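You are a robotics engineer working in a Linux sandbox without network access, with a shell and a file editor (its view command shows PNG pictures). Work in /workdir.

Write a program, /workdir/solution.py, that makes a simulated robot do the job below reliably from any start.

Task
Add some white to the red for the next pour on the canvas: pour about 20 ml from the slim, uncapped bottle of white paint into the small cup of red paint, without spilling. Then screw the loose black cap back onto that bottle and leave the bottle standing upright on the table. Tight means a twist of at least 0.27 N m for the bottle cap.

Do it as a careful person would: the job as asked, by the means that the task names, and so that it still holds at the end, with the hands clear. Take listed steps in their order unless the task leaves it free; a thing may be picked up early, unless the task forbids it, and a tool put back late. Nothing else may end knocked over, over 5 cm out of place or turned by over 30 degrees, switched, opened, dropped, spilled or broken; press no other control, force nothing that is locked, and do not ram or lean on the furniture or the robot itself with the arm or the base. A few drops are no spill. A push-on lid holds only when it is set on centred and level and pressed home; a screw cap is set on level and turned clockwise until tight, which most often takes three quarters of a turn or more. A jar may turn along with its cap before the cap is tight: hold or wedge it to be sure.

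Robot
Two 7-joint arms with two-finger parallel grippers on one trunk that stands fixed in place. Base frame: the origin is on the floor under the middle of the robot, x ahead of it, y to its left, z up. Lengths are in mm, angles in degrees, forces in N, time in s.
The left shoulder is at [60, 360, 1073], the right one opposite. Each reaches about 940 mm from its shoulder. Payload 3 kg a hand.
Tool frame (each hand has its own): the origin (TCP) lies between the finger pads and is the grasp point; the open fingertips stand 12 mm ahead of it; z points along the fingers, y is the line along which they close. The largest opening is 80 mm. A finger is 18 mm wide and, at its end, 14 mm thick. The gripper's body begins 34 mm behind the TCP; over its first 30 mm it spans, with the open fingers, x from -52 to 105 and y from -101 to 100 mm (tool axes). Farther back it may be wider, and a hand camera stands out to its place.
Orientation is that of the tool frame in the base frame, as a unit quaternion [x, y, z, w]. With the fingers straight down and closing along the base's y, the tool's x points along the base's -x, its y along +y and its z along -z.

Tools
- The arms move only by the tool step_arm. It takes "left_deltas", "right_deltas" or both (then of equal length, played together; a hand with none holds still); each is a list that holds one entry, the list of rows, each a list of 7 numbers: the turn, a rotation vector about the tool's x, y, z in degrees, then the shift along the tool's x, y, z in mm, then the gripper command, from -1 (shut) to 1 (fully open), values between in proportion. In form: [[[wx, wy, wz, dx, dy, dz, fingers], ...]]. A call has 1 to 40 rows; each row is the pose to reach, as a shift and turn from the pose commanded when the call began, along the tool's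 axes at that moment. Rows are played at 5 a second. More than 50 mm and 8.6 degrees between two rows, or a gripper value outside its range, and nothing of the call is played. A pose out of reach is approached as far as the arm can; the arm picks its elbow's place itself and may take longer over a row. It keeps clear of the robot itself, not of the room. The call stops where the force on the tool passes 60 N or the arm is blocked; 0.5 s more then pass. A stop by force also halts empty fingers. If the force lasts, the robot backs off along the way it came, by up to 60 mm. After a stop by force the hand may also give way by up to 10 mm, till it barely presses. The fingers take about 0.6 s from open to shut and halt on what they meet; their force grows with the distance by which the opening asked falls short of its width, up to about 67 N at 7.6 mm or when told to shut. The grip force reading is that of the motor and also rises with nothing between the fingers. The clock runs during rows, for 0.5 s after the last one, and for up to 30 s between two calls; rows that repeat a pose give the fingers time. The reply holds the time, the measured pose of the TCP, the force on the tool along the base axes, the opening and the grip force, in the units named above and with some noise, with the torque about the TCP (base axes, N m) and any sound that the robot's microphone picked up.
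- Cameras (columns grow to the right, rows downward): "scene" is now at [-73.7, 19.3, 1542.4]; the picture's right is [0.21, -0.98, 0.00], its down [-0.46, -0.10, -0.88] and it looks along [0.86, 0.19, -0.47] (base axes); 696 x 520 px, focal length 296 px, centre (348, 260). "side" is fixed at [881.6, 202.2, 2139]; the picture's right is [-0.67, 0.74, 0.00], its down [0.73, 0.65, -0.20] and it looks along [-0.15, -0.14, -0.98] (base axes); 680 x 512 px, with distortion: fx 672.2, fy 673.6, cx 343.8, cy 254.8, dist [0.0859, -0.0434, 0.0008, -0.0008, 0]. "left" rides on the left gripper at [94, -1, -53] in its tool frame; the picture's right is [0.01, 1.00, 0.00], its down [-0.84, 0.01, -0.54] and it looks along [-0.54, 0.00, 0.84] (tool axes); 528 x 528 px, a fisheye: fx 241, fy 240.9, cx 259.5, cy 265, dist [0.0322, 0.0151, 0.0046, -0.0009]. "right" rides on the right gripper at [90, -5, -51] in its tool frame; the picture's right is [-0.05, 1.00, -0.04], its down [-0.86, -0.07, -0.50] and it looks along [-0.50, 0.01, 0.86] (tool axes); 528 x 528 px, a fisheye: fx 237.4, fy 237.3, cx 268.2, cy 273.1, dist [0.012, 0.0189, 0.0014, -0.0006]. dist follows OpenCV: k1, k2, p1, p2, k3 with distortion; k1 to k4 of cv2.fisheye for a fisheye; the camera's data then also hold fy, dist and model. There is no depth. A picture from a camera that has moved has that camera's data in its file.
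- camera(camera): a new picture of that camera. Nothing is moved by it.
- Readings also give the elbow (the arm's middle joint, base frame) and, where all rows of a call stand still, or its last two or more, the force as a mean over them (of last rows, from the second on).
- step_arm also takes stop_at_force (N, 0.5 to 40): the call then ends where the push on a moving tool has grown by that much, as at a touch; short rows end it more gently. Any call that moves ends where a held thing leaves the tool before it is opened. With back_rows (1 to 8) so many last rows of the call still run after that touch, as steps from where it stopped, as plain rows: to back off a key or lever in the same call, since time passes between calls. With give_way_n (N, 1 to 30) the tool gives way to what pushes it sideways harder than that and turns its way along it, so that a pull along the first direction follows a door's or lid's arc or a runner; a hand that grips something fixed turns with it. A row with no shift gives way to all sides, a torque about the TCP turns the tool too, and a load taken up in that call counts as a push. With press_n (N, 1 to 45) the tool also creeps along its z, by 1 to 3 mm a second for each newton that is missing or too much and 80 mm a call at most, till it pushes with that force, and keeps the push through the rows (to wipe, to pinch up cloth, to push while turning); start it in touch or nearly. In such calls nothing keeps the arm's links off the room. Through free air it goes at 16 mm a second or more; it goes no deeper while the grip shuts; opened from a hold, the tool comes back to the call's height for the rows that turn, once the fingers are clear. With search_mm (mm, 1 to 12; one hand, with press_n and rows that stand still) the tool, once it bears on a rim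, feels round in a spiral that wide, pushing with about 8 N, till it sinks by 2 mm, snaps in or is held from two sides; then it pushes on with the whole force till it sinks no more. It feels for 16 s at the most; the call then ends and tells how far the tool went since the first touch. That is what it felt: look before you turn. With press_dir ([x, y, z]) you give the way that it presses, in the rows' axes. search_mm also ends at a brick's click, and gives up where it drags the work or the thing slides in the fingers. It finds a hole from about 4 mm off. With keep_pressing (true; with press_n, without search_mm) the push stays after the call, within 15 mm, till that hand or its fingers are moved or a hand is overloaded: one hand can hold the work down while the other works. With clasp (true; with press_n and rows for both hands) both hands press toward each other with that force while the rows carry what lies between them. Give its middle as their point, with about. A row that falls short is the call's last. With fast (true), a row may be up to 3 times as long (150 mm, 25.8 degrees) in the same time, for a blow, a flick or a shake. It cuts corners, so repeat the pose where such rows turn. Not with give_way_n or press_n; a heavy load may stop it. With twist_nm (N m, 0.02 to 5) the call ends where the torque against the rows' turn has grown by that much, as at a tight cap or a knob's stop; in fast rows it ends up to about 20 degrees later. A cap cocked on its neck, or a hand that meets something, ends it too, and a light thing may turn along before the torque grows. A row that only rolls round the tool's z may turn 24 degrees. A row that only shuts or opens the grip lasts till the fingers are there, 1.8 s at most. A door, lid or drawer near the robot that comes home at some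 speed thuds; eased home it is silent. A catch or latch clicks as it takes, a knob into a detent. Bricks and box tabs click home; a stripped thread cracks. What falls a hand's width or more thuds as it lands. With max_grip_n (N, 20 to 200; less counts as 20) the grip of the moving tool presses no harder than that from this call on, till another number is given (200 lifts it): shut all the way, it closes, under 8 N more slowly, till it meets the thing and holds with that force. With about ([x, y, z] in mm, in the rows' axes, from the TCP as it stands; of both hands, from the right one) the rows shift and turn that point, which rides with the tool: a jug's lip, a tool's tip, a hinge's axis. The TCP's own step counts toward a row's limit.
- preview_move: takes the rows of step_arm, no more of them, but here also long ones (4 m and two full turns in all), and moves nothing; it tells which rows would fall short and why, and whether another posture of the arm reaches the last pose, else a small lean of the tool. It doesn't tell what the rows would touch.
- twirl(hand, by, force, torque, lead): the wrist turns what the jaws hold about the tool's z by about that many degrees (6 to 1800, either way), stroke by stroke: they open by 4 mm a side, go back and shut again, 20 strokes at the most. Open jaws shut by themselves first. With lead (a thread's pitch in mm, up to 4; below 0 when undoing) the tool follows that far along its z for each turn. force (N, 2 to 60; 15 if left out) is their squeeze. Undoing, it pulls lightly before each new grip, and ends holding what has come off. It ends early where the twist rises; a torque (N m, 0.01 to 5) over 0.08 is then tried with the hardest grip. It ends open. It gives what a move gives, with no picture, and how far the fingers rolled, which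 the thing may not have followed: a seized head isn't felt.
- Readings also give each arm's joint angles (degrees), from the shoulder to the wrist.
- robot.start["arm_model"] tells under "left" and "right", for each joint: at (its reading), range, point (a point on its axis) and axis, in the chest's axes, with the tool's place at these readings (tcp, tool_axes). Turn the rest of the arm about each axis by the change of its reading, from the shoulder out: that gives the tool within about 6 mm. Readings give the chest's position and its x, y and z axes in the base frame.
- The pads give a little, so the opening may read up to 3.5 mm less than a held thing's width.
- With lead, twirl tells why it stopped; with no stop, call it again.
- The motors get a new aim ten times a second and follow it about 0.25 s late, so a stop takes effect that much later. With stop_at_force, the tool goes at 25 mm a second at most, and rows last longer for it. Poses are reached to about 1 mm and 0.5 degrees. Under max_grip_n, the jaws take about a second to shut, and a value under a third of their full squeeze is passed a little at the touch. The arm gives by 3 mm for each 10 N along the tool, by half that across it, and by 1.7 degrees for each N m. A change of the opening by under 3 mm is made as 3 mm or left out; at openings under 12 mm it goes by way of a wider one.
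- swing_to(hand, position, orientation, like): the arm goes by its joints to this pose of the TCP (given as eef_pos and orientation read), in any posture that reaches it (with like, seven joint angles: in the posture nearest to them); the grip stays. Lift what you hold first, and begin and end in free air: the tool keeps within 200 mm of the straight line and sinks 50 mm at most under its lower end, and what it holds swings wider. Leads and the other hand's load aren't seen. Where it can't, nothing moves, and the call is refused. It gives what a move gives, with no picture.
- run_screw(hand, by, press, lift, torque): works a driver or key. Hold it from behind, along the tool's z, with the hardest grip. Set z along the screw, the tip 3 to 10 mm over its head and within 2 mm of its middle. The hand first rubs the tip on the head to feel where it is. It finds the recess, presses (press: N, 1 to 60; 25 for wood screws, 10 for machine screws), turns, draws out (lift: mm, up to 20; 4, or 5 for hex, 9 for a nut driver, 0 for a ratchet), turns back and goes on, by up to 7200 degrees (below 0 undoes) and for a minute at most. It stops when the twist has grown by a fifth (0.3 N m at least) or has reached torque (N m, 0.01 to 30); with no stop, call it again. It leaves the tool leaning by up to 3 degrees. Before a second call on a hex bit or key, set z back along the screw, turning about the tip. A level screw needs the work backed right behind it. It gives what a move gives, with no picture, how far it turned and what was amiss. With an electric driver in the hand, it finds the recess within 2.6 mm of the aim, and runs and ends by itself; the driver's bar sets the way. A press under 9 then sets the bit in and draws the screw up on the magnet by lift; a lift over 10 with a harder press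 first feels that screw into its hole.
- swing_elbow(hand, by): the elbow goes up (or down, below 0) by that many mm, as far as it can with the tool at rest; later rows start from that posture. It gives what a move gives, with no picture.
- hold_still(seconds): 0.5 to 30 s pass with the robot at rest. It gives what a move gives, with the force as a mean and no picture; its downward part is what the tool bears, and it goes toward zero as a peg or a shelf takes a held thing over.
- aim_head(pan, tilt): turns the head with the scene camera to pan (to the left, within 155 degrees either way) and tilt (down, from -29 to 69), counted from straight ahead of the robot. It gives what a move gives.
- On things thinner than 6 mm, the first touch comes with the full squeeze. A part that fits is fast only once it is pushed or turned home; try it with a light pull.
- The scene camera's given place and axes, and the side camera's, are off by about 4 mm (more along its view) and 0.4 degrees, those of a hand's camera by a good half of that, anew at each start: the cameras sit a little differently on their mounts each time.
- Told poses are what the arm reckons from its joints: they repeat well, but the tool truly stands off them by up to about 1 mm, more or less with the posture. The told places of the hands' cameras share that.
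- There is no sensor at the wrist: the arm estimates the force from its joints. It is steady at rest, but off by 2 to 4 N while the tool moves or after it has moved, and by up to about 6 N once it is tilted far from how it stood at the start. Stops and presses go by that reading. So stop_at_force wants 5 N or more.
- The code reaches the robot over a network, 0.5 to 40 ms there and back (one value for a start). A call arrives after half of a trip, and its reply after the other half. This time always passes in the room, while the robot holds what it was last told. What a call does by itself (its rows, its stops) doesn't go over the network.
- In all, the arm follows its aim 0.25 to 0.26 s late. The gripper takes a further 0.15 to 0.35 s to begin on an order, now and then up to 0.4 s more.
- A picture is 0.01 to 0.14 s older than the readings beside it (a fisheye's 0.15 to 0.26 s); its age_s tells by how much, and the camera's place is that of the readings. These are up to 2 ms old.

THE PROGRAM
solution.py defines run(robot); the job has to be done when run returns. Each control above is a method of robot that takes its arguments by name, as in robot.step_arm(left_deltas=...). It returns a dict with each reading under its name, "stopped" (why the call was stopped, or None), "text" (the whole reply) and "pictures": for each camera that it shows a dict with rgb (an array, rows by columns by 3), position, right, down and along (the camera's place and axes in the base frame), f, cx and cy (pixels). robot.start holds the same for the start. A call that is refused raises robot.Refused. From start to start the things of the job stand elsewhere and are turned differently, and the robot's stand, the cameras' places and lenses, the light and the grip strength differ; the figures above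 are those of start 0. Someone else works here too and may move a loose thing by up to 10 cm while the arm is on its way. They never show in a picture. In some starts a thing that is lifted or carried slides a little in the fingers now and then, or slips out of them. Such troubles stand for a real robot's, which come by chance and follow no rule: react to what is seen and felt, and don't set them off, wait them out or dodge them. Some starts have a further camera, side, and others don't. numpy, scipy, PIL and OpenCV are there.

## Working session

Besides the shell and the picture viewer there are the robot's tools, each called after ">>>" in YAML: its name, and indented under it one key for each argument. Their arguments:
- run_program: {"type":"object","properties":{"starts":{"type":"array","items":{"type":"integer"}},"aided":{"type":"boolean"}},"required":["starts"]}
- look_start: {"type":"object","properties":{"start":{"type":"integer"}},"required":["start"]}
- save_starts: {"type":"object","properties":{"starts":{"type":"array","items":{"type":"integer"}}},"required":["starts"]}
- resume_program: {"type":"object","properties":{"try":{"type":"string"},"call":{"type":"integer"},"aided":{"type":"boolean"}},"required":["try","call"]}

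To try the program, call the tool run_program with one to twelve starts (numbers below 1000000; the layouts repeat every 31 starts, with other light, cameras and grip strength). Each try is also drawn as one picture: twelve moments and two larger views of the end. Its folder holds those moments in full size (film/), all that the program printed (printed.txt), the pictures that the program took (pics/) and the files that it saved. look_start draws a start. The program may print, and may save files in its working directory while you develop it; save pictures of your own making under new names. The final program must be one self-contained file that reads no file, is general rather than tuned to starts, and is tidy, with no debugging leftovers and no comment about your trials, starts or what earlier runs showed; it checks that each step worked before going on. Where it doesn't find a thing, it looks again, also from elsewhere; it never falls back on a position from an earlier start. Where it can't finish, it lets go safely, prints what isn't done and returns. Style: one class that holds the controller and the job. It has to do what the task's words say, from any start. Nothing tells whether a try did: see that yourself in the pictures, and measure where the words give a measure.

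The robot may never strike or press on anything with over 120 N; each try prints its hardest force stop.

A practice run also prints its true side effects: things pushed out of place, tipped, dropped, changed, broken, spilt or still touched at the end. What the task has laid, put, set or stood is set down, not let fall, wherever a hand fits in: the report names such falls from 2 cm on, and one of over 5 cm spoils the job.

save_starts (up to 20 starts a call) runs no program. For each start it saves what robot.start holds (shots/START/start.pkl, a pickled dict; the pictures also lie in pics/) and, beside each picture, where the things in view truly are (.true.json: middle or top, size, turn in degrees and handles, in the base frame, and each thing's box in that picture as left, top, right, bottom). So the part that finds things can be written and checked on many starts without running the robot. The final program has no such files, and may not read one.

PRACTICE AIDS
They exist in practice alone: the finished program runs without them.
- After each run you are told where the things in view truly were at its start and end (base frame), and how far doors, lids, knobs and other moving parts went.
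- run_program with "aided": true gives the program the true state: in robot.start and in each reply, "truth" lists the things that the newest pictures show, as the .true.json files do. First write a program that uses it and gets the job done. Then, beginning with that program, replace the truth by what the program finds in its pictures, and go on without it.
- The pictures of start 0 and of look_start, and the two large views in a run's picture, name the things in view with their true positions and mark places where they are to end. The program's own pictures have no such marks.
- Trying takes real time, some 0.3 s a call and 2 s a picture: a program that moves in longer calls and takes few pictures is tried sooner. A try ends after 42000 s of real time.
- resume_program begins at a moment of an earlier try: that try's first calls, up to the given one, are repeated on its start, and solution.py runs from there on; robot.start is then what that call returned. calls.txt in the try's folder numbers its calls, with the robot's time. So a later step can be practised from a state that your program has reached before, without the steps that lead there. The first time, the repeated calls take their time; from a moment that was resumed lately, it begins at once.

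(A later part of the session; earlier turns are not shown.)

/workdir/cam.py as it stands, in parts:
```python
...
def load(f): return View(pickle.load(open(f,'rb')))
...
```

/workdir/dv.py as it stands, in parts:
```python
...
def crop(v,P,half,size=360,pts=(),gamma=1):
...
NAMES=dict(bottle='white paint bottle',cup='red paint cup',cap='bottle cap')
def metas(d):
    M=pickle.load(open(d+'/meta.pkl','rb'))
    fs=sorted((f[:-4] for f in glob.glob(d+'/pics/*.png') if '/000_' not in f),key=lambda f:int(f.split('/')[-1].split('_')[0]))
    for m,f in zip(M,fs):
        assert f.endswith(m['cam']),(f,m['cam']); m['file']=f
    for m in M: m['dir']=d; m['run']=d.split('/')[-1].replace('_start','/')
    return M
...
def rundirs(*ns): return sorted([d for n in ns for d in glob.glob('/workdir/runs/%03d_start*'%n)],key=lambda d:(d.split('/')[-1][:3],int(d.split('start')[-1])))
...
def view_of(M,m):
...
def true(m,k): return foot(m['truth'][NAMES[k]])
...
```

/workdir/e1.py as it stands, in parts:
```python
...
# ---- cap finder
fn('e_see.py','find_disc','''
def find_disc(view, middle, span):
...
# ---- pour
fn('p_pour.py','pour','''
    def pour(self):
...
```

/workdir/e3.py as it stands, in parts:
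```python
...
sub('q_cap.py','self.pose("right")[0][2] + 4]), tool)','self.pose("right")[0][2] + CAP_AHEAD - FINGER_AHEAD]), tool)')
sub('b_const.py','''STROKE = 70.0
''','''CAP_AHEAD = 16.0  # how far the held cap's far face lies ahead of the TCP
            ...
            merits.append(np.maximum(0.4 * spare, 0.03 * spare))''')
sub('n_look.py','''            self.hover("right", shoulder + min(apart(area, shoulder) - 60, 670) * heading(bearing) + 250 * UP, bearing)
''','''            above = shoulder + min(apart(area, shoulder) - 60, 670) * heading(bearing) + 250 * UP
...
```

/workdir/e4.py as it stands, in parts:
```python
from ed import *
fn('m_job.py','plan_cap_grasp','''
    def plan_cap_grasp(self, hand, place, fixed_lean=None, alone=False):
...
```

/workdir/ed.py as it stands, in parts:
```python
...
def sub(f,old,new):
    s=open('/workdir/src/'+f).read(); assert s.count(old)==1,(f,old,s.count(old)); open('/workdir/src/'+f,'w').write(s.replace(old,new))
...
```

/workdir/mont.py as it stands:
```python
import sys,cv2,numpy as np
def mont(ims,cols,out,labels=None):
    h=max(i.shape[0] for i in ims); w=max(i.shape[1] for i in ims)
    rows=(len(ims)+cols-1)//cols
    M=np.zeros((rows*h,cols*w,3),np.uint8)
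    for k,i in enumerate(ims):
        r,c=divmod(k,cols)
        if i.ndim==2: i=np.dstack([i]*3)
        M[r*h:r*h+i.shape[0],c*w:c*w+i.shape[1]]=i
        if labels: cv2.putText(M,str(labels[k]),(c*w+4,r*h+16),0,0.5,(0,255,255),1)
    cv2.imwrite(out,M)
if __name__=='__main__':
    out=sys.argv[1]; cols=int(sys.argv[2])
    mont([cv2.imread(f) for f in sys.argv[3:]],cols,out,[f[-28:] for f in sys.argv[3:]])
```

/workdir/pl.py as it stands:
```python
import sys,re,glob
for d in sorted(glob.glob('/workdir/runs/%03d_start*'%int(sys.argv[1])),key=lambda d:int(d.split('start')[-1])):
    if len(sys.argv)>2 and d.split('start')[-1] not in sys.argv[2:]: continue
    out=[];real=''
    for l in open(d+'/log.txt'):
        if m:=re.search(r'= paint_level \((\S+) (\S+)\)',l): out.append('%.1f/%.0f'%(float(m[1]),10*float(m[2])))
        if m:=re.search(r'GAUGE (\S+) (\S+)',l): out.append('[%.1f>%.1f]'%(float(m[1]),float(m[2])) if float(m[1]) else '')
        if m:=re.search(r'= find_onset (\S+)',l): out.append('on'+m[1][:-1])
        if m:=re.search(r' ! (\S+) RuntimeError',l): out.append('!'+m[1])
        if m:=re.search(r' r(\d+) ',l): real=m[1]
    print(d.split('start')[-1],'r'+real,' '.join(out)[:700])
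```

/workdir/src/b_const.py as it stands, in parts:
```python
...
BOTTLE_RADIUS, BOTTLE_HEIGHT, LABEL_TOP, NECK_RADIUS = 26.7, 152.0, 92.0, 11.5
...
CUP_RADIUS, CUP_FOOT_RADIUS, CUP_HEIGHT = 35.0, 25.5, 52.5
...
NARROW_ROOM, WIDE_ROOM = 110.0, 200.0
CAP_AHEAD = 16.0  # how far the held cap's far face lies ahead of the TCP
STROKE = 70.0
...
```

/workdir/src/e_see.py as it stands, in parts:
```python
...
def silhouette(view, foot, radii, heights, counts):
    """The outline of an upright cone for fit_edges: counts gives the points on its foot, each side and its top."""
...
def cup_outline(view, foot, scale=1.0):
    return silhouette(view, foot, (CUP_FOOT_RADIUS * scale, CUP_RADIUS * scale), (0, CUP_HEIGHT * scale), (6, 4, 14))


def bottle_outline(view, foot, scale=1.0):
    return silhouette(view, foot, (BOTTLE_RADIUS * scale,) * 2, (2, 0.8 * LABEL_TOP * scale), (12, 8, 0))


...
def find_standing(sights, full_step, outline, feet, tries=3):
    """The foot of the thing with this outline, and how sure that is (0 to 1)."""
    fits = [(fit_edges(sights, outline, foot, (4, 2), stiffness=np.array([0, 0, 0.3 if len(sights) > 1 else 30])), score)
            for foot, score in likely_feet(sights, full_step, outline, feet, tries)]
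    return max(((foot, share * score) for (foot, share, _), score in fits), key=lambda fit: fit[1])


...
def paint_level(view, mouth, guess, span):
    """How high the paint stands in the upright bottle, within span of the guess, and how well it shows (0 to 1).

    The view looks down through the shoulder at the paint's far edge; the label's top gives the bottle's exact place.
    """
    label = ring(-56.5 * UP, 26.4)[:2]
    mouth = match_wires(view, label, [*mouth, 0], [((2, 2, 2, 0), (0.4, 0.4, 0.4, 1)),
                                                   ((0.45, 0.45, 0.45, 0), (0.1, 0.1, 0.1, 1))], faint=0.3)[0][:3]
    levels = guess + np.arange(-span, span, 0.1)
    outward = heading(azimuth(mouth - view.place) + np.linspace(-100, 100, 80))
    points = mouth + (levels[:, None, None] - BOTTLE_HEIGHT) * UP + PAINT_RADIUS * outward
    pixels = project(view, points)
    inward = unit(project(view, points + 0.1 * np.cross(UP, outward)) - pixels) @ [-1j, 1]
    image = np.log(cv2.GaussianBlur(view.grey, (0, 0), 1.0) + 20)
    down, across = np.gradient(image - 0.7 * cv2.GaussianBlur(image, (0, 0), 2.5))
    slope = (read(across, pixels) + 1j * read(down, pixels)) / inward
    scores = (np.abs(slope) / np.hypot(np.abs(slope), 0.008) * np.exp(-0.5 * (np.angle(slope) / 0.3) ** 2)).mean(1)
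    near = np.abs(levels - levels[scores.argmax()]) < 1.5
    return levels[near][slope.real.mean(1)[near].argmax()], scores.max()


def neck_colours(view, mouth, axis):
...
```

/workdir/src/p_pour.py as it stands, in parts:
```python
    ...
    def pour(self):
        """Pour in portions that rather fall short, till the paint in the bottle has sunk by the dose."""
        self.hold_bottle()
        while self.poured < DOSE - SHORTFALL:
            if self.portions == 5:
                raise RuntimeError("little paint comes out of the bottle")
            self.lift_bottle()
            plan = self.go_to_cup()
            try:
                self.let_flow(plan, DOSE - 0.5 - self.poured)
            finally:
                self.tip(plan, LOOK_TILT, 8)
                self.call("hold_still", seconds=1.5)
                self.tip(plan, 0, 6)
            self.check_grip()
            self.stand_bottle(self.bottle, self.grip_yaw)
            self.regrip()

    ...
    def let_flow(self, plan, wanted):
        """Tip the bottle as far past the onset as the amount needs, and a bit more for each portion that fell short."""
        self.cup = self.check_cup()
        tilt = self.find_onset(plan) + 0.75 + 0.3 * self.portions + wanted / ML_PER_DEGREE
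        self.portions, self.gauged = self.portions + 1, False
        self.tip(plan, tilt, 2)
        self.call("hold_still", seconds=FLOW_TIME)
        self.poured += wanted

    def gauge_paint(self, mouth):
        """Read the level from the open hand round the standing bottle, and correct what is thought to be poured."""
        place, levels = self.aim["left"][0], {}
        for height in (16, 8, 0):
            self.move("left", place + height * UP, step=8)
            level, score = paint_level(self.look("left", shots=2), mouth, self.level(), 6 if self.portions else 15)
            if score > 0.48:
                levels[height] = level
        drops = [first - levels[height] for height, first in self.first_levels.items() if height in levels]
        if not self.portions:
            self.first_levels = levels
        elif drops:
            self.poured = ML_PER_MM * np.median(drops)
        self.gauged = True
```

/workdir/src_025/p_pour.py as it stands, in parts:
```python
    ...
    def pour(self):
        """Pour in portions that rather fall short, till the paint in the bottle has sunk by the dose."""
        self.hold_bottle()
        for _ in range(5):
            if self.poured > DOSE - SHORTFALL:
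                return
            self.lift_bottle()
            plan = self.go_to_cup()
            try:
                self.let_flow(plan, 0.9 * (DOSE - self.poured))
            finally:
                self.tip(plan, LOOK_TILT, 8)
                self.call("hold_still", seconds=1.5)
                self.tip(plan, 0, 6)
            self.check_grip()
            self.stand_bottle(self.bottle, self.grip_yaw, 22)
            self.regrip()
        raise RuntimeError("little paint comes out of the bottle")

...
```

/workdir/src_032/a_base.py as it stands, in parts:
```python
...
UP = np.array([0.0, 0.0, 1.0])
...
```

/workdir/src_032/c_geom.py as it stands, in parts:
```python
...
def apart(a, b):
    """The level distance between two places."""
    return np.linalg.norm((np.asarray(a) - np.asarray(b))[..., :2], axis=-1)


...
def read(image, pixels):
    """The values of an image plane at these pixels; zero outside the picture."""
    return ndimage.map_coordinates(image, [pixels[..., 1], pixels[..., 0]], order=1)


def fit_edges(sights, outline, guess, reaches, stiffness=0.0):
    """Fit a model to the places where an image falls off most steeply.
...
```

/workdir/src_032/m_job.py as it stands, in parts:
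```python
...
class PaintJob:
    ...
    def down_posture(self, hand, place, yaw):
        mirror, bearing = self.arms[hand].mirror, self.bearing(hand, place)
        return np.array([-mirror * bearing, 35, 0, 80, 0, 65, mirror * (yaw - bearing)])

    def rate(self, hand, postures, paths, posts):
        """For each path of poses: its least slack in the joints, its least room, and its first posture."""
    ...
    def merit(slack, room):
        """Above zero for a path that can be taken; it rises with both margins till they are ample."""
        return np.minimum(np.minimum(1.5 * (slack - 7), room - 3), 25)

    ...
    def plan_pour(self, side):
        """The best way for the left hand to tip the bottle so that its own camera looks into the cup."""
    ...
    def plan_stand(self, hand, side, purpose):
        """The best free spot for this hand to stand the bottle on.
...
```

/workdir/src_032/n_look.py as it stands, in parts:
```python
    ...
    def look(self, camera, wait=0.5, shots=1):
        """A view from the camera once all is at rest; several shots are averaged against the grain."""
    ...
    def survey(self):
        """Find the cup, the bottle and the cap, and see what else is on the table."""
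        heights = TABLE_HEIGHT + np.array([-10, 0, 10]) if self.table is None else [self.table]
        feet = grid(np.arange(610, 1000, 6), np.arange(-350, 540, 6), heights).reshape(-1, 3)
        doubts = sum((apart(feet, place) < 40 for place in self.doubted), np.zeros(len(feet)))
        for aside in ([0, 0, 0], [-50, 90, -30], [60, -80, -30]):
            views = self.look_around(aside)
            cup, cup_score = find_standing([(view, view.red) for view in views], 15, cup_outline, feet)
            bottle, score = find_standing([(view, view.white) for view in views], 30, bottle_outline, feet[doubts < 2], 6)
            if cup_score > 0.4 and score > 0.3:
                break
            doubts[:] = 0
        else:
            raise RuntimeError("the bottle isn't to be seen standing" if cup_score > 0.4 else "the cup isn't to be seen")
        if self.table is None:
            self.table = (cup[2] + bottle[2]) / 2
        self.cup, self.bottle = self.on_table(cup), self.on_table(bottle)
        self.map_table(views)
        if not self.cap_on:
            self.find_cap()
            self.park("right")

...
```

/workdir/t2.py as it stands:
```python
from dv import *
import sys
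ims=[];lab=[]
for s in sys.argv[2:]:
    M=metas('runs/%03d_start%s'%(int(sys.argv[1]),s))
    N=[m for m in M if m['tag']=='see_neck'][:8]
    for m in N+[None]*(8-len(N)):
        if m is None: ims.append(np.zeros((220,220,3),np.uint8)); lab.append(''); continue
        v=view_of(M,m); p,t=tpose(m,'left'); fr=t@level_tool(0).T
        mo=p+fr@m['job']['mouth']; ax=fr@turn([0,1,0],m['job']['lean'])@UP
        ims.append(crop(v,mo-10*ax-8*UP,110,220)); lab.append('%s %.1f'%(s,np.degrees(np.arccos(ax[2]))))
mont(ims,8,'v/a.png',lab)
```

>>> run_program:
  starts: [507,508,509,510,511,512,513,514,515,516,517,518]
  aided: true

```text
start 507: the program ran to its end; ended at 316 s after 251 calls; force stops 0; side effects: none; picture: runs/033_start507/film.png
truly, at the start (base frame, mm): white paint bottle middle [710.0, 51.0, 871.0], turned 130.0 degrees; red paint cup middle [793.0, 80.0, 821.0], turned 126.0 degrees; bottle cap middle [765.0, -193.0, 803.0], turned -153.0 degrees; scale tare button middle [883.0, -123.0, 814.0], slid to -0.0 (shut 0.0, open 2.0)
truly, at the end (base frame, mm): white paint bottle middle [738.0, -14.0, 871.0], turned 146.0 degrees; red paint cup middle [793.0, 80.0, 821.0], turned 126.0 degrees
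truly, parts that move: scale tare button slides from 0 (shut) to 2 (open) mm: -0 at the start, -0 to -0 on the way, -0 at the end; spray bottle trigger turns from 0 (shut) to 20 (open) degrees: -0 at the start, -0 to -0 on the way, -0 at the end; orange pot lid turns from 0 (shut) to 130 (open) degrees: -0 at the start, -0 to -0 on the way, -0 at the end
Done: about 22 ml poured, the cap is tight and the bottle stands.

start 508: the program ran to its end; ended at 558 s after 452 calls; force stops 0; side effects: none; picture: runs/033_start508/film.png
truly, at the start (base frame, mm): white paint bottle middle [808.0, 112.0, 875.0], turned -19.0 degrees; red paint cup middle [765.0, 22.0, 824.0], turned -166.0 degrees; bottle cap middle [864.0, -120.0, 806.0], turned -93.0 degrees
truly, at the end (base frame, mm): white paint bottle middle [781.0, -150.0, 875.0], turned -12.0 degrees; red paint cup middle [765.0, 22.0, 824.0], turned -166.0 degrees; bottle cap middle [781.0, -150.0, 947.0], turned 28.0 degrees
truly, parts that move: scale tare button slides from 0 (shut) to 2 (open) mm: -0 at the start, -0 to -0 on the way, -0 at the end; spray bottle trigger turns from 0 (shut) to 20 (open) degrees: -0 at the start, -0 to -0 on the way, -0 at the end; orange pot lid turns from 0 (shut) to 130 (open) degrees: -0 at the start, -0 to -0 on the way, -0 at the end
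Setback in screwing the cap on: the bottle has slid in the fingers
Setback in screwing the cap on: the bottle has slid in the fingers
Done: about 21 ml poured, the cap is tight and the bottle stands.

start 509: the program ran to its end; ended at 337 s after 263 calls; force stops 0; side effects: none; picture: runs/033_start509/film.png
truly, at the start (base frame, mm): white paint bottle middle [711.0, -130.0, 882.0], turned 157.0 degrees; red paint cup middle [743.0, 317.0, 832.0], turned 140.0 degrees
truly, at the end (base frame, mm): white paint bottle middle [755.0, -30.0, 882.0], turned 172.0 degrees; red paint cup middle [743.0, 317.0, 832.0], turned 140.0 degrees
truly, parts that move: scale tare button slides from 0 (shut) to 2 (open) mm: -0 at the start, -0 to -0 on the way, -0 at the end; spray bottle trigger turns from 0 (shut) to 20 (open) degrees: -0 at the start, -0 to -0 on the way, -0 at the end; orange pot lid turns from 0 (shut) to 130 (open) degrees: -0 at the start, -0 to -0 on the way, -0 at the end
Done: about 22 ml poured, the cap is tight and the bottle stands.

start 510: the program ran to its end; ended at 464 s after 373 calls; force stops 0; side effects: none; picture: runs/033_start510/film.png
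truly, at the start (base frame, mm): white paint bottle middle [801.0, 96.0, 870.0], turned 90.0 degrees; red paint cup middle [749.0, 210.0, 820.0], turned -146.0 degrees
truly, at the end (base frame, mm): white paint bottle middle [705.0, 88.0, 870.0], turned 61.0 degrees; red paint cup middle [749.0, 210.0, 820.0], turned -146.0 degrees; bottle cap middle [705.0, 88.0, 942.0], turned -59.0 degrees
truly, parts that move: scale tare button slides from 0 (shut) to 2 (open) mm: -0 at the start, -0 to -0 on the way, -0 at the end; spray bottle trigger turns from 0 (shut) to 20 (open) degrees: -0 at the start, -0 to -0 on the way, -0 at the end; orange pot lid turns from 0 (shut) to 130 (open) degrees: -0 at the start, -0 to -0 on the way, -0 at the end
Setback in screwing the cap on: the bottle has slid in the fingers
Done: about 21 ml poured, the cap is tight and the bottle stands.

start 511: the program ran to its end; ended at 323 s after 262 calls; force stops 0; side effects: none; picture: runs/033_start511/film.png
truly, at the start (base frame, mm): white paint bottle middle [818.0, -110.0, 876.0], turned 66.0 degrees; red paint cup middle [742.0, 118.0, 826.0], turned 2.0 degrees; bottle cap middle [752.0, -261.0, 808.0], turned -85.0 degrees
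truly, at the end (base frame, mm): white paint bottle middle [717.0, -17.0, 876.0], turned 84.0 degrees; red paint cup middle [742.0, 118.0, 826.0], turned 2.0 degrees
truly, parts that move: scale tare button slides from 0 (shut) to 2 (open) mm: -0 at the start, -0 to -0 on the way, -0 at the end; orange pot lid turns from 0 (shut) to 130 (open) degrees: -0 at the start, -0 to -0 on the way, -0 at the end; spray bottle trigger turns from 0 (shut) to 20 (open) degrees: -0 at the start, -0 to -0 on the way, -0 at the end
Done: about 19 ml poured, the cap is tight and the bottle stands.

start 512: the program ran to its end; ended at 341 s after 270 calls; force stops 0; side effects: none; picture: runs/033_start512/film.png
truly, at the start (base frame, mm): white paint bottle middle [755.0, -154.0, 868.0], turned -56.0 degrees; red paint cup middle [837.0, 156.0, 818.0], turned -58.0 degrees; green-tipped stir stick middle [919.0, 23.0, 839.0], turned 122.0 degrees; bottle cap middle [768.0, -227.0, 799.0], turned -77.0 degrees
truly, at the end (base frame, mm): white paint bottle middle [741.0, -1.0, 868.0], turned -35.0 degrees; red paint cup middle [837.0, 156.0, 818.0], turned -58.0 degrees
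truly, parts that move: scale tare button slides from 0 (shut) to 2 (open) mm: -0 at the start, -0 to -0 on the way, -0 at the end; spray bottle trigger turns from 0 (shut) to 20 (open) degrees: -0 at the start, -0 to -0 on the way, -0 at the end
Done: about 18 ml poured, the cap is tight and the bottle stands.

start 513: the program ran to its end; ended at 340 s after 272 calls; force stops 0; side effects: none; picture: runs/033_start513/film.png
truly, at the start (base frame, mm): white paint bottle middle [859.0, 78.0, 872.0], turned -67.0 degrees; red paint cup middle [726.0, 388.0, 822.0], turned 140.0 degrees; bottle cap middle [787.0, -158.0, 804.0], turned -126.0 degrees; scale tare button middle [881.0, -89.0, 815.0], slid to -0.0 (shut 0.0, open 2.0)
truly, at the end (base frame, mm): white paint bottle middle [724.0, 17.0, 872.0], turned -70.0 degrees; red paint cup middle [726.0, 388.0, 822.0], turned 140.0 degrees
truly, parts that move: scale tare button slides from 0 (shut) to 2 (open) mm: -0 at the start, -0 to -0 on the way, -0 at the end; orange pot lid turns from 0 (shut) to 130 (open) degrees: -0 at the start, -0 to -0 on the way, -0 at the end; spray bottle trigger turns from 0 (shut) to 20 (open) degrees: -0 at the start, -0 to -0 on the way, -0 at the end
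Done: about 21 ml poured, the cap is tight and the bottle stands.

start 514: the program ran to its end; ended at 324 s after 250 calls; force stops 0; side effects: none; picture: runs/033_start514/film.png
truly, at the start (base frame, mm): white paint bottle middle [690.0, -167.0, 876.0], turned 19.0 degrees; red paint cup middle [819.0, 66.0, 826.0], turned 103.0 degrees; bottle cap middle [759.0, -187.0, 807.0], turned -39.0 degrees
truly, at the end (base frame, mm): white paint bottle middle [725.0, 1.0, 876.0], turned 33.0 degrees; red paint cup middle [819.0, 66.0, 826.0], turned 103.0 degrees
truly, parts that move: scale tare button slides from 0 (shut) to 2 (open) mm: -0 at the start, -0 to -0 on the way, -0 at the end; spray bottle trigger turns from 0 (shut) to 20 (open) degrees: -0 at the start, -0 to -0 on the way, -0 at the end
Done: about 21 ml poured, the cap is tight and the bottle stands.

start 515: the program ran to its end; ended at 365 s after 251 calls; force stops 0; side effects: none; picture: runs/033_start515/film.png
truly, at the start (base frame, mm): white paint bottle middle [727.0, -183.0, 880.0], turned -38.0 degrees; red paint cup middle [828.0, 115.0, 829.0], turned 10.0 degrees; bottle cap middle [731.0, -261.0, 811.0], turned -131.0 degrees
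truly, at the end (base frame, mm): white paint bottle middle [710.0, 0.0, 880.0], turned -36.0 degrees; red paint cup middle [828.0, 115.0, 829.0], turned 10.0 degrees
truly, parts that move: scale tare button slides from 0 (shut) to 2 (open) mm: -0 at the start, -0 to -0 on the way, -0 at the end; spray bottle trigger turns from 0 (shut) to 20 (open) degrees: -0 at the start, -0 to -0 on the way, -0 at the end
Done: about 31 ml poured, the cap is tight and the bottle stands.

start 516: the program ran to its end; ended at 404 s after 301 calls; force stops 0; side effects: none; picture: runs/033_start516/film.png
truly, at the start (base frame, mm): white paint bottle middle [848.0, 112.0, 879.0], turned 119.0 degrees; red paint cup middle [832.0, 350.0, 829.0], turned -48.0 degrees
truly, at the end (base frame, mm): white paint bottle middle [785.0, -90.0, 879.0], turned 111.0 degrees; red paint cup middle [832.0, 350.0, 829.0], turned -48.0 degrees
truly, parts that move: scale tare button slides from 0 (shut) to 2 (open) mm: -0 at the start, -0 to -0 on the way, -0 at the end; spray bottle trigger turns from 0 (shut) to 20 (open) degrees: -0 at the start, -0 to -0 on the way, -0 at the end; orange pot lid turns from 0 (shut) to 130 (open) degrees: -0 at the start, -0 to -0 on the way, -0 at the end
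Done: about 22 ml poured, the cap is tight and the bottle stands.

start 517: the program ran to its end; ended at 311 s after 242 calls; force stops 0; side effects: none; picture: runs/033_start517/film.png
truly, at the start (base frame, mm): white paint bottle middle [710.0, -7.0, 881.0], turned 64.0 degrees; red paint cup middle [846.0, 377.0, 831.0], turned -157.0 degrees; bottle cap middle [772.0, -77.0, 812.0], turned -49.0 degrees
truly, at the end (base frame, mm): white paint bottle middle [695.0, 76.0, 881.0], turned 67.0 degrees; red paint cup middle [846.0, 377.0, 831.0], turned -157.0 degrees; bottle cap middle [695.0, 76.0, 953.0], turned -18.0 degrees
truly, parts that move: scale tare button slides from 0 (shut) to 2 (open) mm: -0 at the start, -0 to -0 on the way, -0 at the end; spray bottle trigger turns from 0 (shut) to 20 (open) degrees: -0 at the start, -0 to -0 on the way, -0 at the end
Done: about 21 ml poured, the cap is tight and the bottle stands.

start 518: the program ran to its end; ended at 367 s after 297 calls; force stops 0; side effects: none; picture: runs/033_start518/film.png
truly, at the start (base frame, mm): white paint bottle middle [799.0, 94.0, 874.0], turned -133.0 degrees; red paint cup middle [776.0, 346.0, 824.0], turned 155.0 degrees; bottle cap middle [780.0, -131.0, 805.0], turned -71.0 degrees
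truly, at the end (base frame, mm): white paint bottle middle [725.0, 31.0, 874.0], turned -124.0 degrees; red paint cup middle [776.0, 346.0, 824.0], turned 155.0 degrees
truly, parts that move: scale tare button slides from 0 (shut) to 2 (open) mm: -0 at the start, -0 to -0 on the way, -0 at the end; spray bottle trigger turns from 0 (shut) to 20 (open) degrees: -0 at the start, -0 to -0 on the way, -0 at the end
Setback in pouring the white paint: the bottle has slid in the fingers
Done: about 23 ml poured, the cap is tight and the bottle stands.
```

```bash
cd /workdir; python pl.py 33; python t2.py 33 515; W=170 ./lc 33 515 '> let_flow' 70 | grep -v "NECK\|find_rim" | sed 's/{yaw[^}]*}//; s/cap\[.*//' | cut -c1-110
```

```text
507 r1867 31.3/8 30.9/8 31.1/7  on94.5 26.1/8 25.0/8 25.4/7 [12.0>11.6] on96.8 19.6/7 20.1/7 20.4/7 [19.5>21.9]
508 r2377 35.5/8 35.4/8 35.8/8  on94.1 30.0/8 30.6/7 29.8/7 [16.0>11.3] on95.0 24.1/8 26.1/7 25.8/7 [19.5>20.5] !move_bottle !steady_bottle !close_bottle !move_bottle !steady_bottle !close_bottle
509 r2018 38.1/9 37.1/9 37.0/8  on92.3 31.9/8 30.9/8 30.8/8 [14.0>12.8] on94.7 27.4/8 26.9/8 25.9/8 [19.5>21.8]
510 r2134 30.2/8 29.3/8 30.2/7  on94.9 23.7/8 23.5/7 22.9/7 [12.0>13.2] on97.5 19.8/8 19.6/7 19.9/7 [19.5>21.1] !move_bottle !steady_bottle !close_bottle
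511 r1882 28.9/8 30.0/8 30.1/8  on94.8 26.5/8 25.6/8 25.8/8 [9.0>8.8] on96.6 20.8/8 20.8/8 19.9/7 [19.5>18.9]
512 r1928 33.8/8 32.6/9 32.1/8  on94.3 29.5/9 28.6/8 29.2/7 [10.0>8.2] on95.3 23.8/8 24.4/7 23.4/8 [19.5>17.7]
513 r1726 36.2/8 36.4/8 34.3/7  on93.1 30.5/8 28.8/8 29.1/7 [13.0>11.6] on94.9 26.1/7 26.4/7 26.4/6 [19.5>20.5]
514 r1706 34.7/8 34.3/8 34.2/7  on93.6 27.9/8 27.4/8 27.3/7 [15.0>14.2] on96.2 24.6/8 24.1/7 23.9/7 [19.5>20.9]
515 r1674 31.5/7 30.1/8 29.8/7  on94.5 16.3/5 16.3/4 16.3/4 [16.0>31.1]
516 r2105 30.5/8 30.5/7 31.1/7  on95.1 26.2/7 26.0/7 26.3/7 [10.0>9.2] on96.4 20.6/7 19.6/7 20.1/7 [19.5>22.4]
517 r1837 36.1/8 36.3/8 36.2/8  on92.8 29.1/8 30.4/7 29.8/7 [14.0>13.2] on94.8 25.6/8 26.9/7 26.1/7 [19.5>20.5]
518 r1909 31.7/9 33.0/9 33.1/8  on93.6 27.1/8 26.6/8 26.4/8 [13.0>13.0] on96.6 22.8/8 21.1/8 22.1/7 [19.5>22.6] !grip_bottle !regrip !pour
58 63.2 > let_flow  16
60 64.2 pic 21 left [746.9 161.4 899] 50.80 bottle[760, 154, 907] t61 
60 64.2   = check_cup [826.8 116.3 802.3]
60 64.2 > find_onset 
60 64.2 > tip  87.68 4
63 67.2 pic 22 left [740.8 164.4 901.8] 50.80 bottle[756, 156, 902] t88 
63 67.2   = check_cup [826.9 116.2 802.3]
63 67.2 > tip  91.68 2
66 69.6 pic 23 left [741.7 164.2 906.8] 50.70 bottle[757, 157, 905] t93 
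66 69.6 > tip  93.18 2
69 71.4 pic 24 left [742.1 164.1 909] 50.70 bottle[757, 157, 907] t94 
69 71.4   = filled_share 0
69 71.4 > tip  93.88 2
72 73.1 pic 25 left [742.1 164.1 909.7] 50.70 bottle[757, 157, 907] t95 
72 73.1   = filled_share 0.39
72 73.1 > tip  94.58 2
75 74.9 pic 26 left [742.2 163.4 911.1] 50.70 bottle[758, 156, 908] t95 
75 74.9   = filled_share 1
75 74.9   = find_onset 94.58
75 74.9 > tip  98.89 2
77 82 > tip  60 8
79 85.5 > tip  0 6
82 89.3 pic 27 left [746.1 160.9 953.6] 50.50 bottle[748, 161, 971] t1 
82 89.3 > stand_bottle [727.3 -182.2 802.3] -5.13
85 97.7      step_arm ["stopped in row 14 (left hand): FORCE [727.7 -181.8 862.7] [0.9 -0.1 2] 50.20
85 97.7 > regrip
85 97.7 > release_bottle
91 103.8 pic 28 left [727.7 -181.8 862.7] 66.10 bottle[728, -182, 880] t0 
92 105.3   = release_bottle left
93 106 > grip_bottle left
95 107 pic 29 left [727.6 -181.7 861.3] 80.10 bottle[728, -182, 880] t0 
99 110.1 > gauge_paint [727.3 -181.5 955.5]
102 112.7 pic 30 left [726.8 -181.4 879.1] 80.10 bottle[728, -182, 880] t0 
103 112.7   = paint_level (16.27 0.54)
106 114.9 pic 32 left [726.8 -181.4 871.3] 80.10 bottle[728, -182, 880] t0 
107 114.9   = paint_level (16.27 0.36)
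110 117.1 pic 34 left [727 -181.6 863] 80.10 bottle[728, -182, 880] t0 
111 117.1   = paint_level (16.27 0.42)
111 117.1 GAUGE 16 31.12 {16: np.float64(31.499999999999957), 8: np.float64(30.09999999999996), 0: np.float64(
114 119.7 pic 36 left [727.9 -181.5 863] 50.30 bottle[728, -182, 880] t0 
114 119.7 > close_bottle
114 119.7 > steady_bottle
114 119.7 > move_bottle wait
114 119.7   = plan_stand {merit=25 spot=[710 0 802.3] yaw=9.02}
117 124 pic 37 left [727.1 -180.8 942.6] 50.20 bottle[727, -181, 948] t0 
117 124 > stand_bottle [710 0 802.3] 9.02
121 132      step_arm ["stopped in row 14 (left hand): FORCE [710.7 0.5 874.2] [-0.4 0.6 1.2] 50.20
123 133 pic 38 left [710.7 0.5 874.2] 50.20 bottle[711, 0, 880] t0 
123 133 > regrip
123 133 > release_bottle
129 138.9 pic 39 left [710.7 0.5 874.2] 66.10 bottle[711, 0, 880] t0 
130 140.1   = release_bottle left
131 141.2 > grip_bottle left
133 142.2 pic 40 left [709.7 0.2 860.8] 80.10 bottle[711, 0, 880] t0 
137 145.6 pic 41 left [710.6 0.2 862.6] 50.20 bottle[711, 0, 880] t0 
137 145.6 > take_cap
137 145.6 > find_cap
140 149.1 pic 42 right [672.9 -268.5 1051.9] 80.10 bottle[711, 0, 880] t0 
142 149.1   = find_disc ([732 -262 817.7] 0.62 False)
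146 153.8 pic 45 right [730.5 -260.3 921.6] 80.10 bottle[711, 0, 880] t0 
147 153.8   = find_disc ([733 -261 817.7] 0.64 False)
147 153.8 > feel_table right [733 -261 802.3] <a>
151 160.6      step_arm ["stopped in row 13 (right hand): FORCE [733 -261.3 815.9] [-1.2 0 0.7] 55.90
151 160.6   = feel_table True
```

```bash
cd /workdir && cat > t5.py <<'E'
from dv import *
import sys
ims=[];lab=[]
for s in sys.argv[1:]:
    M=metas('runs/%03d_start%s'%(int(s.split('/')[0]),s.split('/')[1]))
    N=[m for m in M if m['tag']=='gauge_paint'][::2][:6]
    for m in N[::2]+N[5:]:
        v=view_of(M,m); b=true(m,'bottle')
        ims.append(crop(v,b+28*UP,55,400)); lab.append(s)
mont(ims,4,'v/a.png',lab)
E
python t5.py 33/515 25/7 33/514
```

```text
(no output)
```

View /workdir/v/a.png

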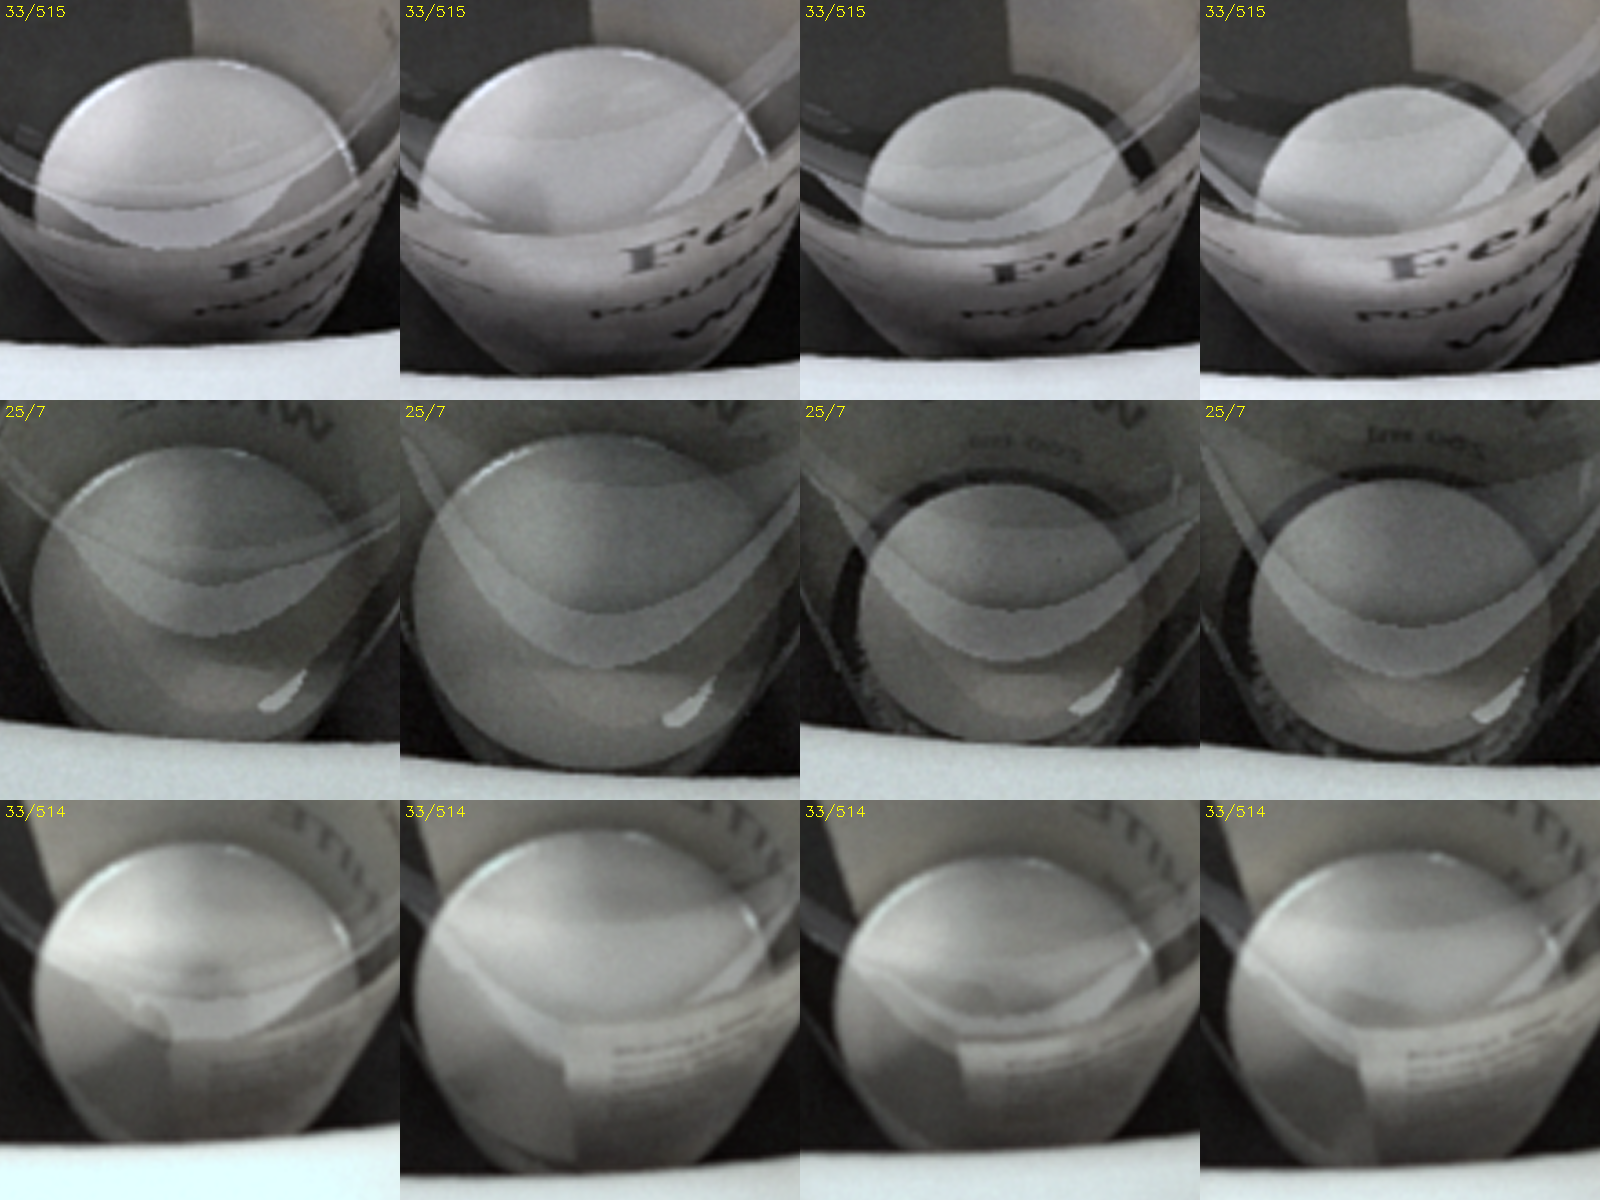

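```bash
cd /workdir && python - <<'E'
from ed import *
sub('e_see.py','''    near = np.abs(levels - levels[scores.argmax()]) < 1.5
    return levels[near][slope.real.mean(1)[near].argmax()], scores.max()
''','''    near = np.abs(levels - levels[scores.argmax()]) < 1.5
    level = levels[near][slope.real.mean(1)[near].argmax()]
    return level if scores.max() > 0.48 and abs(level - guess) < span - 0.3 else None
''')
sub('e_see.py','''within span of the guess, and how well it shows (0 to 1).

    The view looks down''','''within span of the guess; None where that isn't seen.

    The view looks down''')
sub('p_pour.py','''            level, score = paint_level(self.look("left", shots=2), mouth, self.level(), 6 if self.portions else 15)
            if score > 0.48:
''','''            level = paint_level(self.look("left", shots=2), mouth, self.level(), 6 if self.portions else 15)
            if level is not None:
''')
sub('p_pour.py','DOSE - 0.5 - self.poured','DOSE - self.poured')
sub('p_pour.py','0.3 * self.portions','0.1 * self.portions ** 2')
E
sed -i "s/if m:=re.search(r'= paint_level .*/if m:=re.search(r'= paint_level (\\\\S+)',l): out.append(m[1][:4])/" pl.py
for s in 508 510 518; do echo == $s; W=260 ./lg 33 $s | grep -B9 -E "! (move_bottle|grip_bottle)" | grep -E "pic|!|match" | sed 's/cup\[.*//; s/cap\[.*//' | awk '/match/{n=$0; next} {if(n) print n; n=""; print}' | cut -c1-120; done
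```

```text
== 508
233 243.6 pic 68 r1922 left [791.2 238.3 938.3] 50.30 bottle[790, 238, 897] t1 
233 243.6   = match_wires ([-10 -0.7 97.5 -3.5] 0.30)
233 243.6 ! move_bottle RuntimeError('the bottle has slid in the fingers')
285 305.9   = match_wires ([-10.2 -1.4 92.3 -3.5] 0.55)
288 310.1 pic 82 r2011 left [788.4 236.1 938.8] 50.70 bottle[786, 235, 901] t0 
288 310.1   = match_wires ([-18.5 -1.9 90.2 -12] 0.29)
288 310.1 ! move_bottle RuntimeError('the bottle has slid in the fingers')
== 510
184 190.4 pic 57 r1672 left [794.5 93.3 932.6] 50.30 bottle[794, 92, 925] t0 
184 190.4   = match_wires ([8.5 -0.9 87 -6.5] 0.27)
184 190.4 ! move_bottle RuntimeError('the bottle has slid in the fingers')
== 518
179 185.2 pic 54 r1623 left [790.9 92 856.8] 80 bottle[791, 92, 874] t0 
180 185.2 pic 55 r1623 left [790.9 92 856.8] 80 bottle[791, 92, 874] t0 
180 185.2   = match_wires ([791.2 92.3 950.6 0] 0.23)
183 187.6 pic 56 r1629 left [791.3 91.5 858.3] 50.60 bottle[793, 93, 875] t4 
183 187.6   = match_wires ([16.2 0.9 90.9 8] 0.56)
183 187.6 ! grip_bottle RuntimeError('the bottle has slid in the fingers')
```

```bash
cd /workdir && sed -i 's/sag=55/sag=70/' src/o_bottle.py && cat src/*.py > /tmp/s.py && awk 'length>120{print FILENAME":"NR": "length": "$0}' /tmp/s.py; python -m pyflakes /tmp/s.py 2>&1 | head; python - <<'E'
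import ast,re,collections
s=open('/tmp/s.py').read(); t=ast.parse(s)
words=collections.Counter(re.findall(r'\w+',s))
for n in ast.walk(t):
    if isinstance(n,ast.FunctionDef):
        if words[n.name]<2: print('unused fn',n.name)
        st={x.id for x in ast.walk(n) if isinstance(x,ast.Name) and isinstance(x.ctx,ast.Store)}|{a.arg for a in n.args.args}
        ld={x.id for x in ast.walk(n) if isinstance(x,ast.Name) and isinstance(x.ctx,ast.Load)}
        if st-ld-{'_','self'}: print(n.name,st-ld-{'_'})
    if isinstance(n,ast.Name) and n.id.isupper() and words[n.id]<2: print('unused const',n.id)
at=collections.defaultdict(set)
for n in ast.walk(t):
    if isinstance(n,ast.Attribute) and isinstance(n.value,ast.Name) and n.value.id=='self': at[n.attr].add(type(n.ctx).__name__)
print([k for k,v in at.items() if v=={'Store'}])
E
```

```text
/tmp/s.py:270: 121:         corners = [(x, side * (gap / 2 + y), z) for x in (-10, 10) for y, z in [(-2, 13), (14, 13), (34, -36), (8, -36)]]
/tmp/s.py:342: 121:     fits = [(fit_edges(sights, outline, foot, (4, 2), stiffness=np.array([0, 0, 0.3 if len(sights) > 1 else 30])), score)
/tmp/s.py:741: 121:         return self.merit(self.rate("right", [self.down_posture("right", spot, 0) for spot in spots], paths, [])[0], 999)
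/tmp/s.py:781: 124:             plan.merit = min(plan.merit, self.plan_pour(plan.side).merit, self.plan_stand("left", plan.side, "screw").merit)
/tmp/s.py:866: 122:             bottle, score = find_standing([(view, view.white) for view in views], 30, bottle_outline, feet[doubts < 2], 6)
/tmp/s.py:871: 121:             raise RuntimeError("the bottle isn't to be seen standing" if cup_score > 0.4 else "the cup isn't to be seen")
/tmp/s.py:903: 121:         areas = ([] if self.cap is None else [self.cap]) + [[800, -180], [780, -290], [800, -60], [740, 80], [900, -200]]
python3.13: No module named pyflakes
unused fn __init__
[]
```

```bash
cd /workdir && python - <<'E'
from ed import *
sub('e_see.py','''        corners = [(x, side * (gap / 2 + y), z) for x in (-10, 10) for y, z in [(-2, 13), (14, 13), (34, -36), (8, -36)]]
''','''        corners = [(x, side * (gap / 2 + y), z)
                   for x in (-10, 10) for y, z in [(-2, 13), (14, 13), (34, -36), (8, -36)]]
''')
sub('e_see.py','''    fits = [(fit_edges(sights, outline, foot, (4, 2), stiffness=np.array([0, 0, 0.3 if len(sights) > 1 else 30])), score)
''','''    stiffness = (0.3 if len(sights) > 1 else 30) * UP
    fits = [(fit_edges(sights, outline, foot, (4, 2), stiffness), score)
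''')
sub('m_job.py','''        return self.merit(self.rate("right", [self.down_posture("right", spot, 0) for spot in spots], paths, [])[0], 999)
''','''        slack, _, _ = self.rate("right", [self.down_posture("right", spot, 0) for spot in spots], paths, [])
        return self.merit(slack, np.inf)
''')
sub('m_job.py','''            plan.merit = min(plan.merit, self.plan_pour(plan.side).merit, self.plan_stand("left", plan.side, "screw").merit)
''','''            plan.merit = min(plan.merit, self.plan_pour(plan.side).merit,
                             self.plan_stand("left", plan.side, "screw").merit)
''')
sub('n_look.py','''            cup, cup_score = find_standing([(view, view.red) for view in views], 15, cup_outline, feet)
            bottle, score = find_standing([(view, view.white) for view in views], 30, bottle_outline, feet[doubts < 2], 6)
            if cup_score > 0.4 and score > 0.3:
''','''            reds, whites = [(view, view.red) for view in views], [(view, view.white) for view in views]
            cup, cup_score = find_standing(reds, 15, cup_outline, feet)
            bottle, bottle_score = find_standing(whites, 30, bottle_outline, feet[doubts < 2], 6)
            if cup_score > 0.4 and bottle_score > 0.3:
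''')
sub('n_look.py','''raise RuntimeError("the bottle isn't to be seen standing" if cup_score > 0.4 else "the cup isn't to be seen")''','''raise RuntimeError(f"the {'bottle' if cup_score > 0.4 else 'cup'} isn't to be seen standing")''')
E
grep -n "scale" src/*.py; cat events.py | head -30; head -12 disp.py
```

```text
src/c_geom.py:109:        fit = least_squares(misfit, best, loss="cauchy", f_scale=max(0.4, reach / 6))
src/e_see.py:20:    """The colour that this camera gives the table's black top, scaled to a mean of one."""
src/e_see.py:57:def cup_outline(view, foot, scale=1.0):
src/e_see.py:58:    return silhouette(view, foot, (CUP_FOOT_RADIUS * scale, CUP_RADIUS * scale), (0, CUP_HEIGHT * scale), (6, 4, 14))
src/e_see.py:61:def bottle_outline(view, foot, scale=1.0):
src/e_see.py:62:    return silhouette(view, foot, (BOTTLE_RADIUS * scale,) * 2, (2, 0.8 * LABEL_TOP * scale), (12, 8, 0))
from dv import *
import sys
for d in rundirs(*map(int,sys.argv[1:])):
    M=metas(d); print(d.split('/')[-1], 'tablez',M[-1]['truth'][NAMES['cup']]['foot_top_z'][0], 'F',max(m['st']['left_finger_force'] for m in M))
    last={}
    for m in M:
        for k,n in NAMES.items():
            if n not in m['seen']: continue
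            c=np.array(m['truth'][n]['centre']); h={'bottle':'left','cap':'right'}.get(k)
            held=h and m['st'][h+'_finger_force']>10
            if held:
                p,R=tpose(m,h); c=R.T@(c-p)
            if k in last and last[k][0]==held and np.linalg.norm(c-last[k][1])>1.9: print('   ',m['n'],m['tag'],k,'held' if held else 'free',last[k][1],'->',c,m['truth'][n]['tilt'])
            last[k]=(held,c)
from dv import *
def display(M,m,k=2):
    v=make_view(picture(m)); sc=m['truth']['scale']; ax=heading(sc['yaw']+90); ax=ax*np.sign(ax[0]); lf=np.cross(UP,ax)
    c=np.array([*sc['centre'][:2],sc['foot_top_z'][1]])
    P=c+np.arange(-62,-112,-1/k)[:,None,None]*ax+np.arange(55,-40,-1/k)[None,:,None]*lf
    px=project(v,P).astype(np.float32)
    return cv2.remap(v.rgb[:,:,::-1].astype(np.uint8),px[...,0],px[...,1],cv2.INTER_CUBIC)
if __name__=='__main__':
    import sys
    ims=[]
    for d in rundirs(int(sys.argv[1])):
        M=metas(d)
```

```bash
cd /workdir && python - <<'E'
from ed import *
sub('e_see.py','''def cup_outline(view, foot, scale=1.0):
    return silhouette(view, foot, (CUP_FOOT_RADIUS * scale, CUP_RADIUS * scale), (0, CUP_HEIGHT * scale), (6, 4, 14))''','''def cup_outline(view, foot):
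    return silhouette(view, foot, (CUP_FOOT_RADIUS, CUP_RADIUS), (0, CUP_HEIGHT), (6, 4, 14))''')
sub('e_see.py','''def bottle_outline(view, foot, scale=1.0):
    return silhouette(view, foot, (BOTTLE_RADIUS * scale,) * 2, (2, 0.8 * LABEL_TOP * scale), (12, 8, 0))''','''def bottle_outline(view, foot):
    return silhouette(view, foot, (BOTTLE_RADIUS, BOTTLE_RADIUS), (2, 0.8 * LABEL_TOP), (12, 8, 0))''')
sub('n_look.py','''        areas = ([] if self.cap is None else [self.cap]) + [[800, -180], [780, -290], [800, -60], [740, 80], [900, -200]]
''','''        areas = SEARCH_AREAS if self.cap is None else [self.cap, *SEARCH_AREAS]
''')
sub('b_const.py','''CAP_AHEAD =''','''SEARCH_AREAS = [(800, -180), (780, -290), (800, -60), (740, 80), (900, -200)]  # they cover the right hand's reach
CAP_AHEAD =''')
E
cat > t6.py <<'E'
from dv import *
import collections
S=collections.defaultdict(list); n=0
for d in rundirs(*range(4,40)):
    try: M=pickle.load(open(d+'/meta.pkl','rb'))
    except Exception: continue
    last={}; n+=1
    for m in M:
        for nm,t in m['truth'].items():
            c=np.array(t['centre']) if 'centre' in t else None
            if c is None: continue
            if nm in last and apart(c,last[nm])>8 and nm not in (NAMES['bottle'],NAMES['cap']): print(d[-14:],m['n'],m['tag'],nm,last[nm],c)
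            if nm in last and apart(c,last[nm])>8 and nm==NAMES['bottle'] and m['tag'] in('sight_bottle','find_cap'): print(d[-14:],m['n'],m['tag'],nm,last[nm],c)
            if nm in last and apart(c,last[nm])>8 and nm==NAMES['cap'] and m['tag'] in('take_cap',): print(d[-14:],m['n'],m['tag'],nm,last[nm],c)
            last[nm]=c
    for k,nm in NAMES.items():
        if nm in M[-1]['truth']: S[k].append(tuple([m for m in M if nm in m['truth']][0]['truth'][nm]['size']))
print(n,{k:collections.Counter(v).most_common(8) for k,v in S.items()})
E
python t6.py | cut -c1-600 | tail -20
```

```text
uns/027_start7 29 Wbottle clear mixing cup [1229.  -47.  819.] [1282. -195.  819.]
ns/028_start11 82 near clear mixing cup [1175. -232.  821.] [1202.  -87.  821.]
ns/028_start11 104 near clear mixing cup [1202.  -87.  821.] [1175. -232.  821.]
ns/028_start42 20 close clear mixing cup [1175. -232.  821.] [1202.  -88.  821.]
ns/028_start42 42 close clear mixing cup [1202.  -88.  821.] [1175. -232.  821.]
ns/029_start45 57 take_cap clear mixing cup [1182.   20.  820.] [1255.  -43.  820.]
ns/030_start45 57 take_cap clear mixing cup [1182.   20.  820.] [1255.  -43.  820.]
s/032_start505 33 grip_bottle clear mixing cup [1171.  -75.  830.] [1198. -198.  830.]
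s/032_start505 136 take_cap clear mixing cup [1198. -198.  830.] [1171.  -75.  830.]
s/033_start510 275 take_cap clear mixing cup [1182.   20.  820.] [1255.  -43.  820.]
s/033_start510 307 take_cap clear mixing cup [1255.  -43.  820.] [1182.   20.  820.]
s/033_start511 33 grip_bottle clear mixing cup [1176. -175.  826.] [1212. -320.  826.]
s/033_start511 53 check_grip clear mixing cup [1212. -320.  826.] [1176. -175.  826.]
s/033_start511 91 release_bottle clear mixing cup [1176. -175.  826.] [1212. -320.  826.]
s/033_start511 117 check_grip clear mixing cup [1212. -320.  826.] [1176. -175.  826.]
s/033_start511 158 release_bottle clear mixing cup [1176. -175.  826.] [1212. -320.  826.]
s/033_start511 167 gauge_paint clear mixing cup [1212. -320.  826.] [1176. -175.  826.]
s/033_start511 175 gauge_paint clear mixing cup [1176. -175.  826.] [1212. -320.  826.]
s/033_start511 182 check_grip clear mixing cup [1212. -320.  826.] [1176. -175.  826.]
150 {'bottle': [((54.0, 54.0, 153.0), 150)], 'cup': [((70.0, 70.0, 52.0), 150)], 'cap': [((31.0, 31.0, 16.0), 150)]}
```

```bash
cd /workdir && python t6.py | grep -v "clear mixing" | cut -c1-200 | tail; python - <<'E'
import glob,json,collections
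S=collections.defaultdict(collections.Counter)
for f in glob.glob('shots/*/pics/*.true.json'):
    for t in json.load(open(f))['things']:
        if t['name'] in('white paint bottle','red paint cup','bottle cap'): S[t['name']][tuple(t['size']),t.get('tilt')]+=1
print(dict(S),len(glob.glob('shots/*')))
E
```

```text
ns/023_start58 177  red paint cup [769.  34. 821.] [ 947. -213.  839.]
ns/023_start89 211  red paint cup [769.  34. 821.] [ 948. -214.  839.]
s/023_start120 225  red paint cup [769.  34. 821.] [ 948. -213.  839.]
s/023_start151 206  red paint cup [769.  34. 821.] [ 948. -213.  839.]
s/023_start182 205  red paint cup [769.  34. 821.] [ 947. -213.  839.]
s/023_start244 176  red paint cup [769.  34. 821.] [ 948. -215.  839.]
s/025_start213 200  red paint cup [769.  34. 821.] [ 948. -213.  839.]
s/025_start275 191  red paint cup [769.  34. 821.] [ 947. -212.  839.]
s/025_start306 196  red paint cup [769.  34. 821.] [ 950. -213.  839.]
150 {'bottle': [((54.0, 54.0, 153.0), 150)], 'cup': [((70.0, 70.0, 52.0), 150)], 'cap': [((31.0, 31.0, 16.0), 150)]}
{'white paint bottle': Counter({((54.0, 54.0, 153.0), 0): 204}), 'red paint cup': Counter({((70.0, 70.0, 52.0), 0): 204}), 'bottle cap': Counter({((31.0, 31.0, 16.0), 0): 156})} 51
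```

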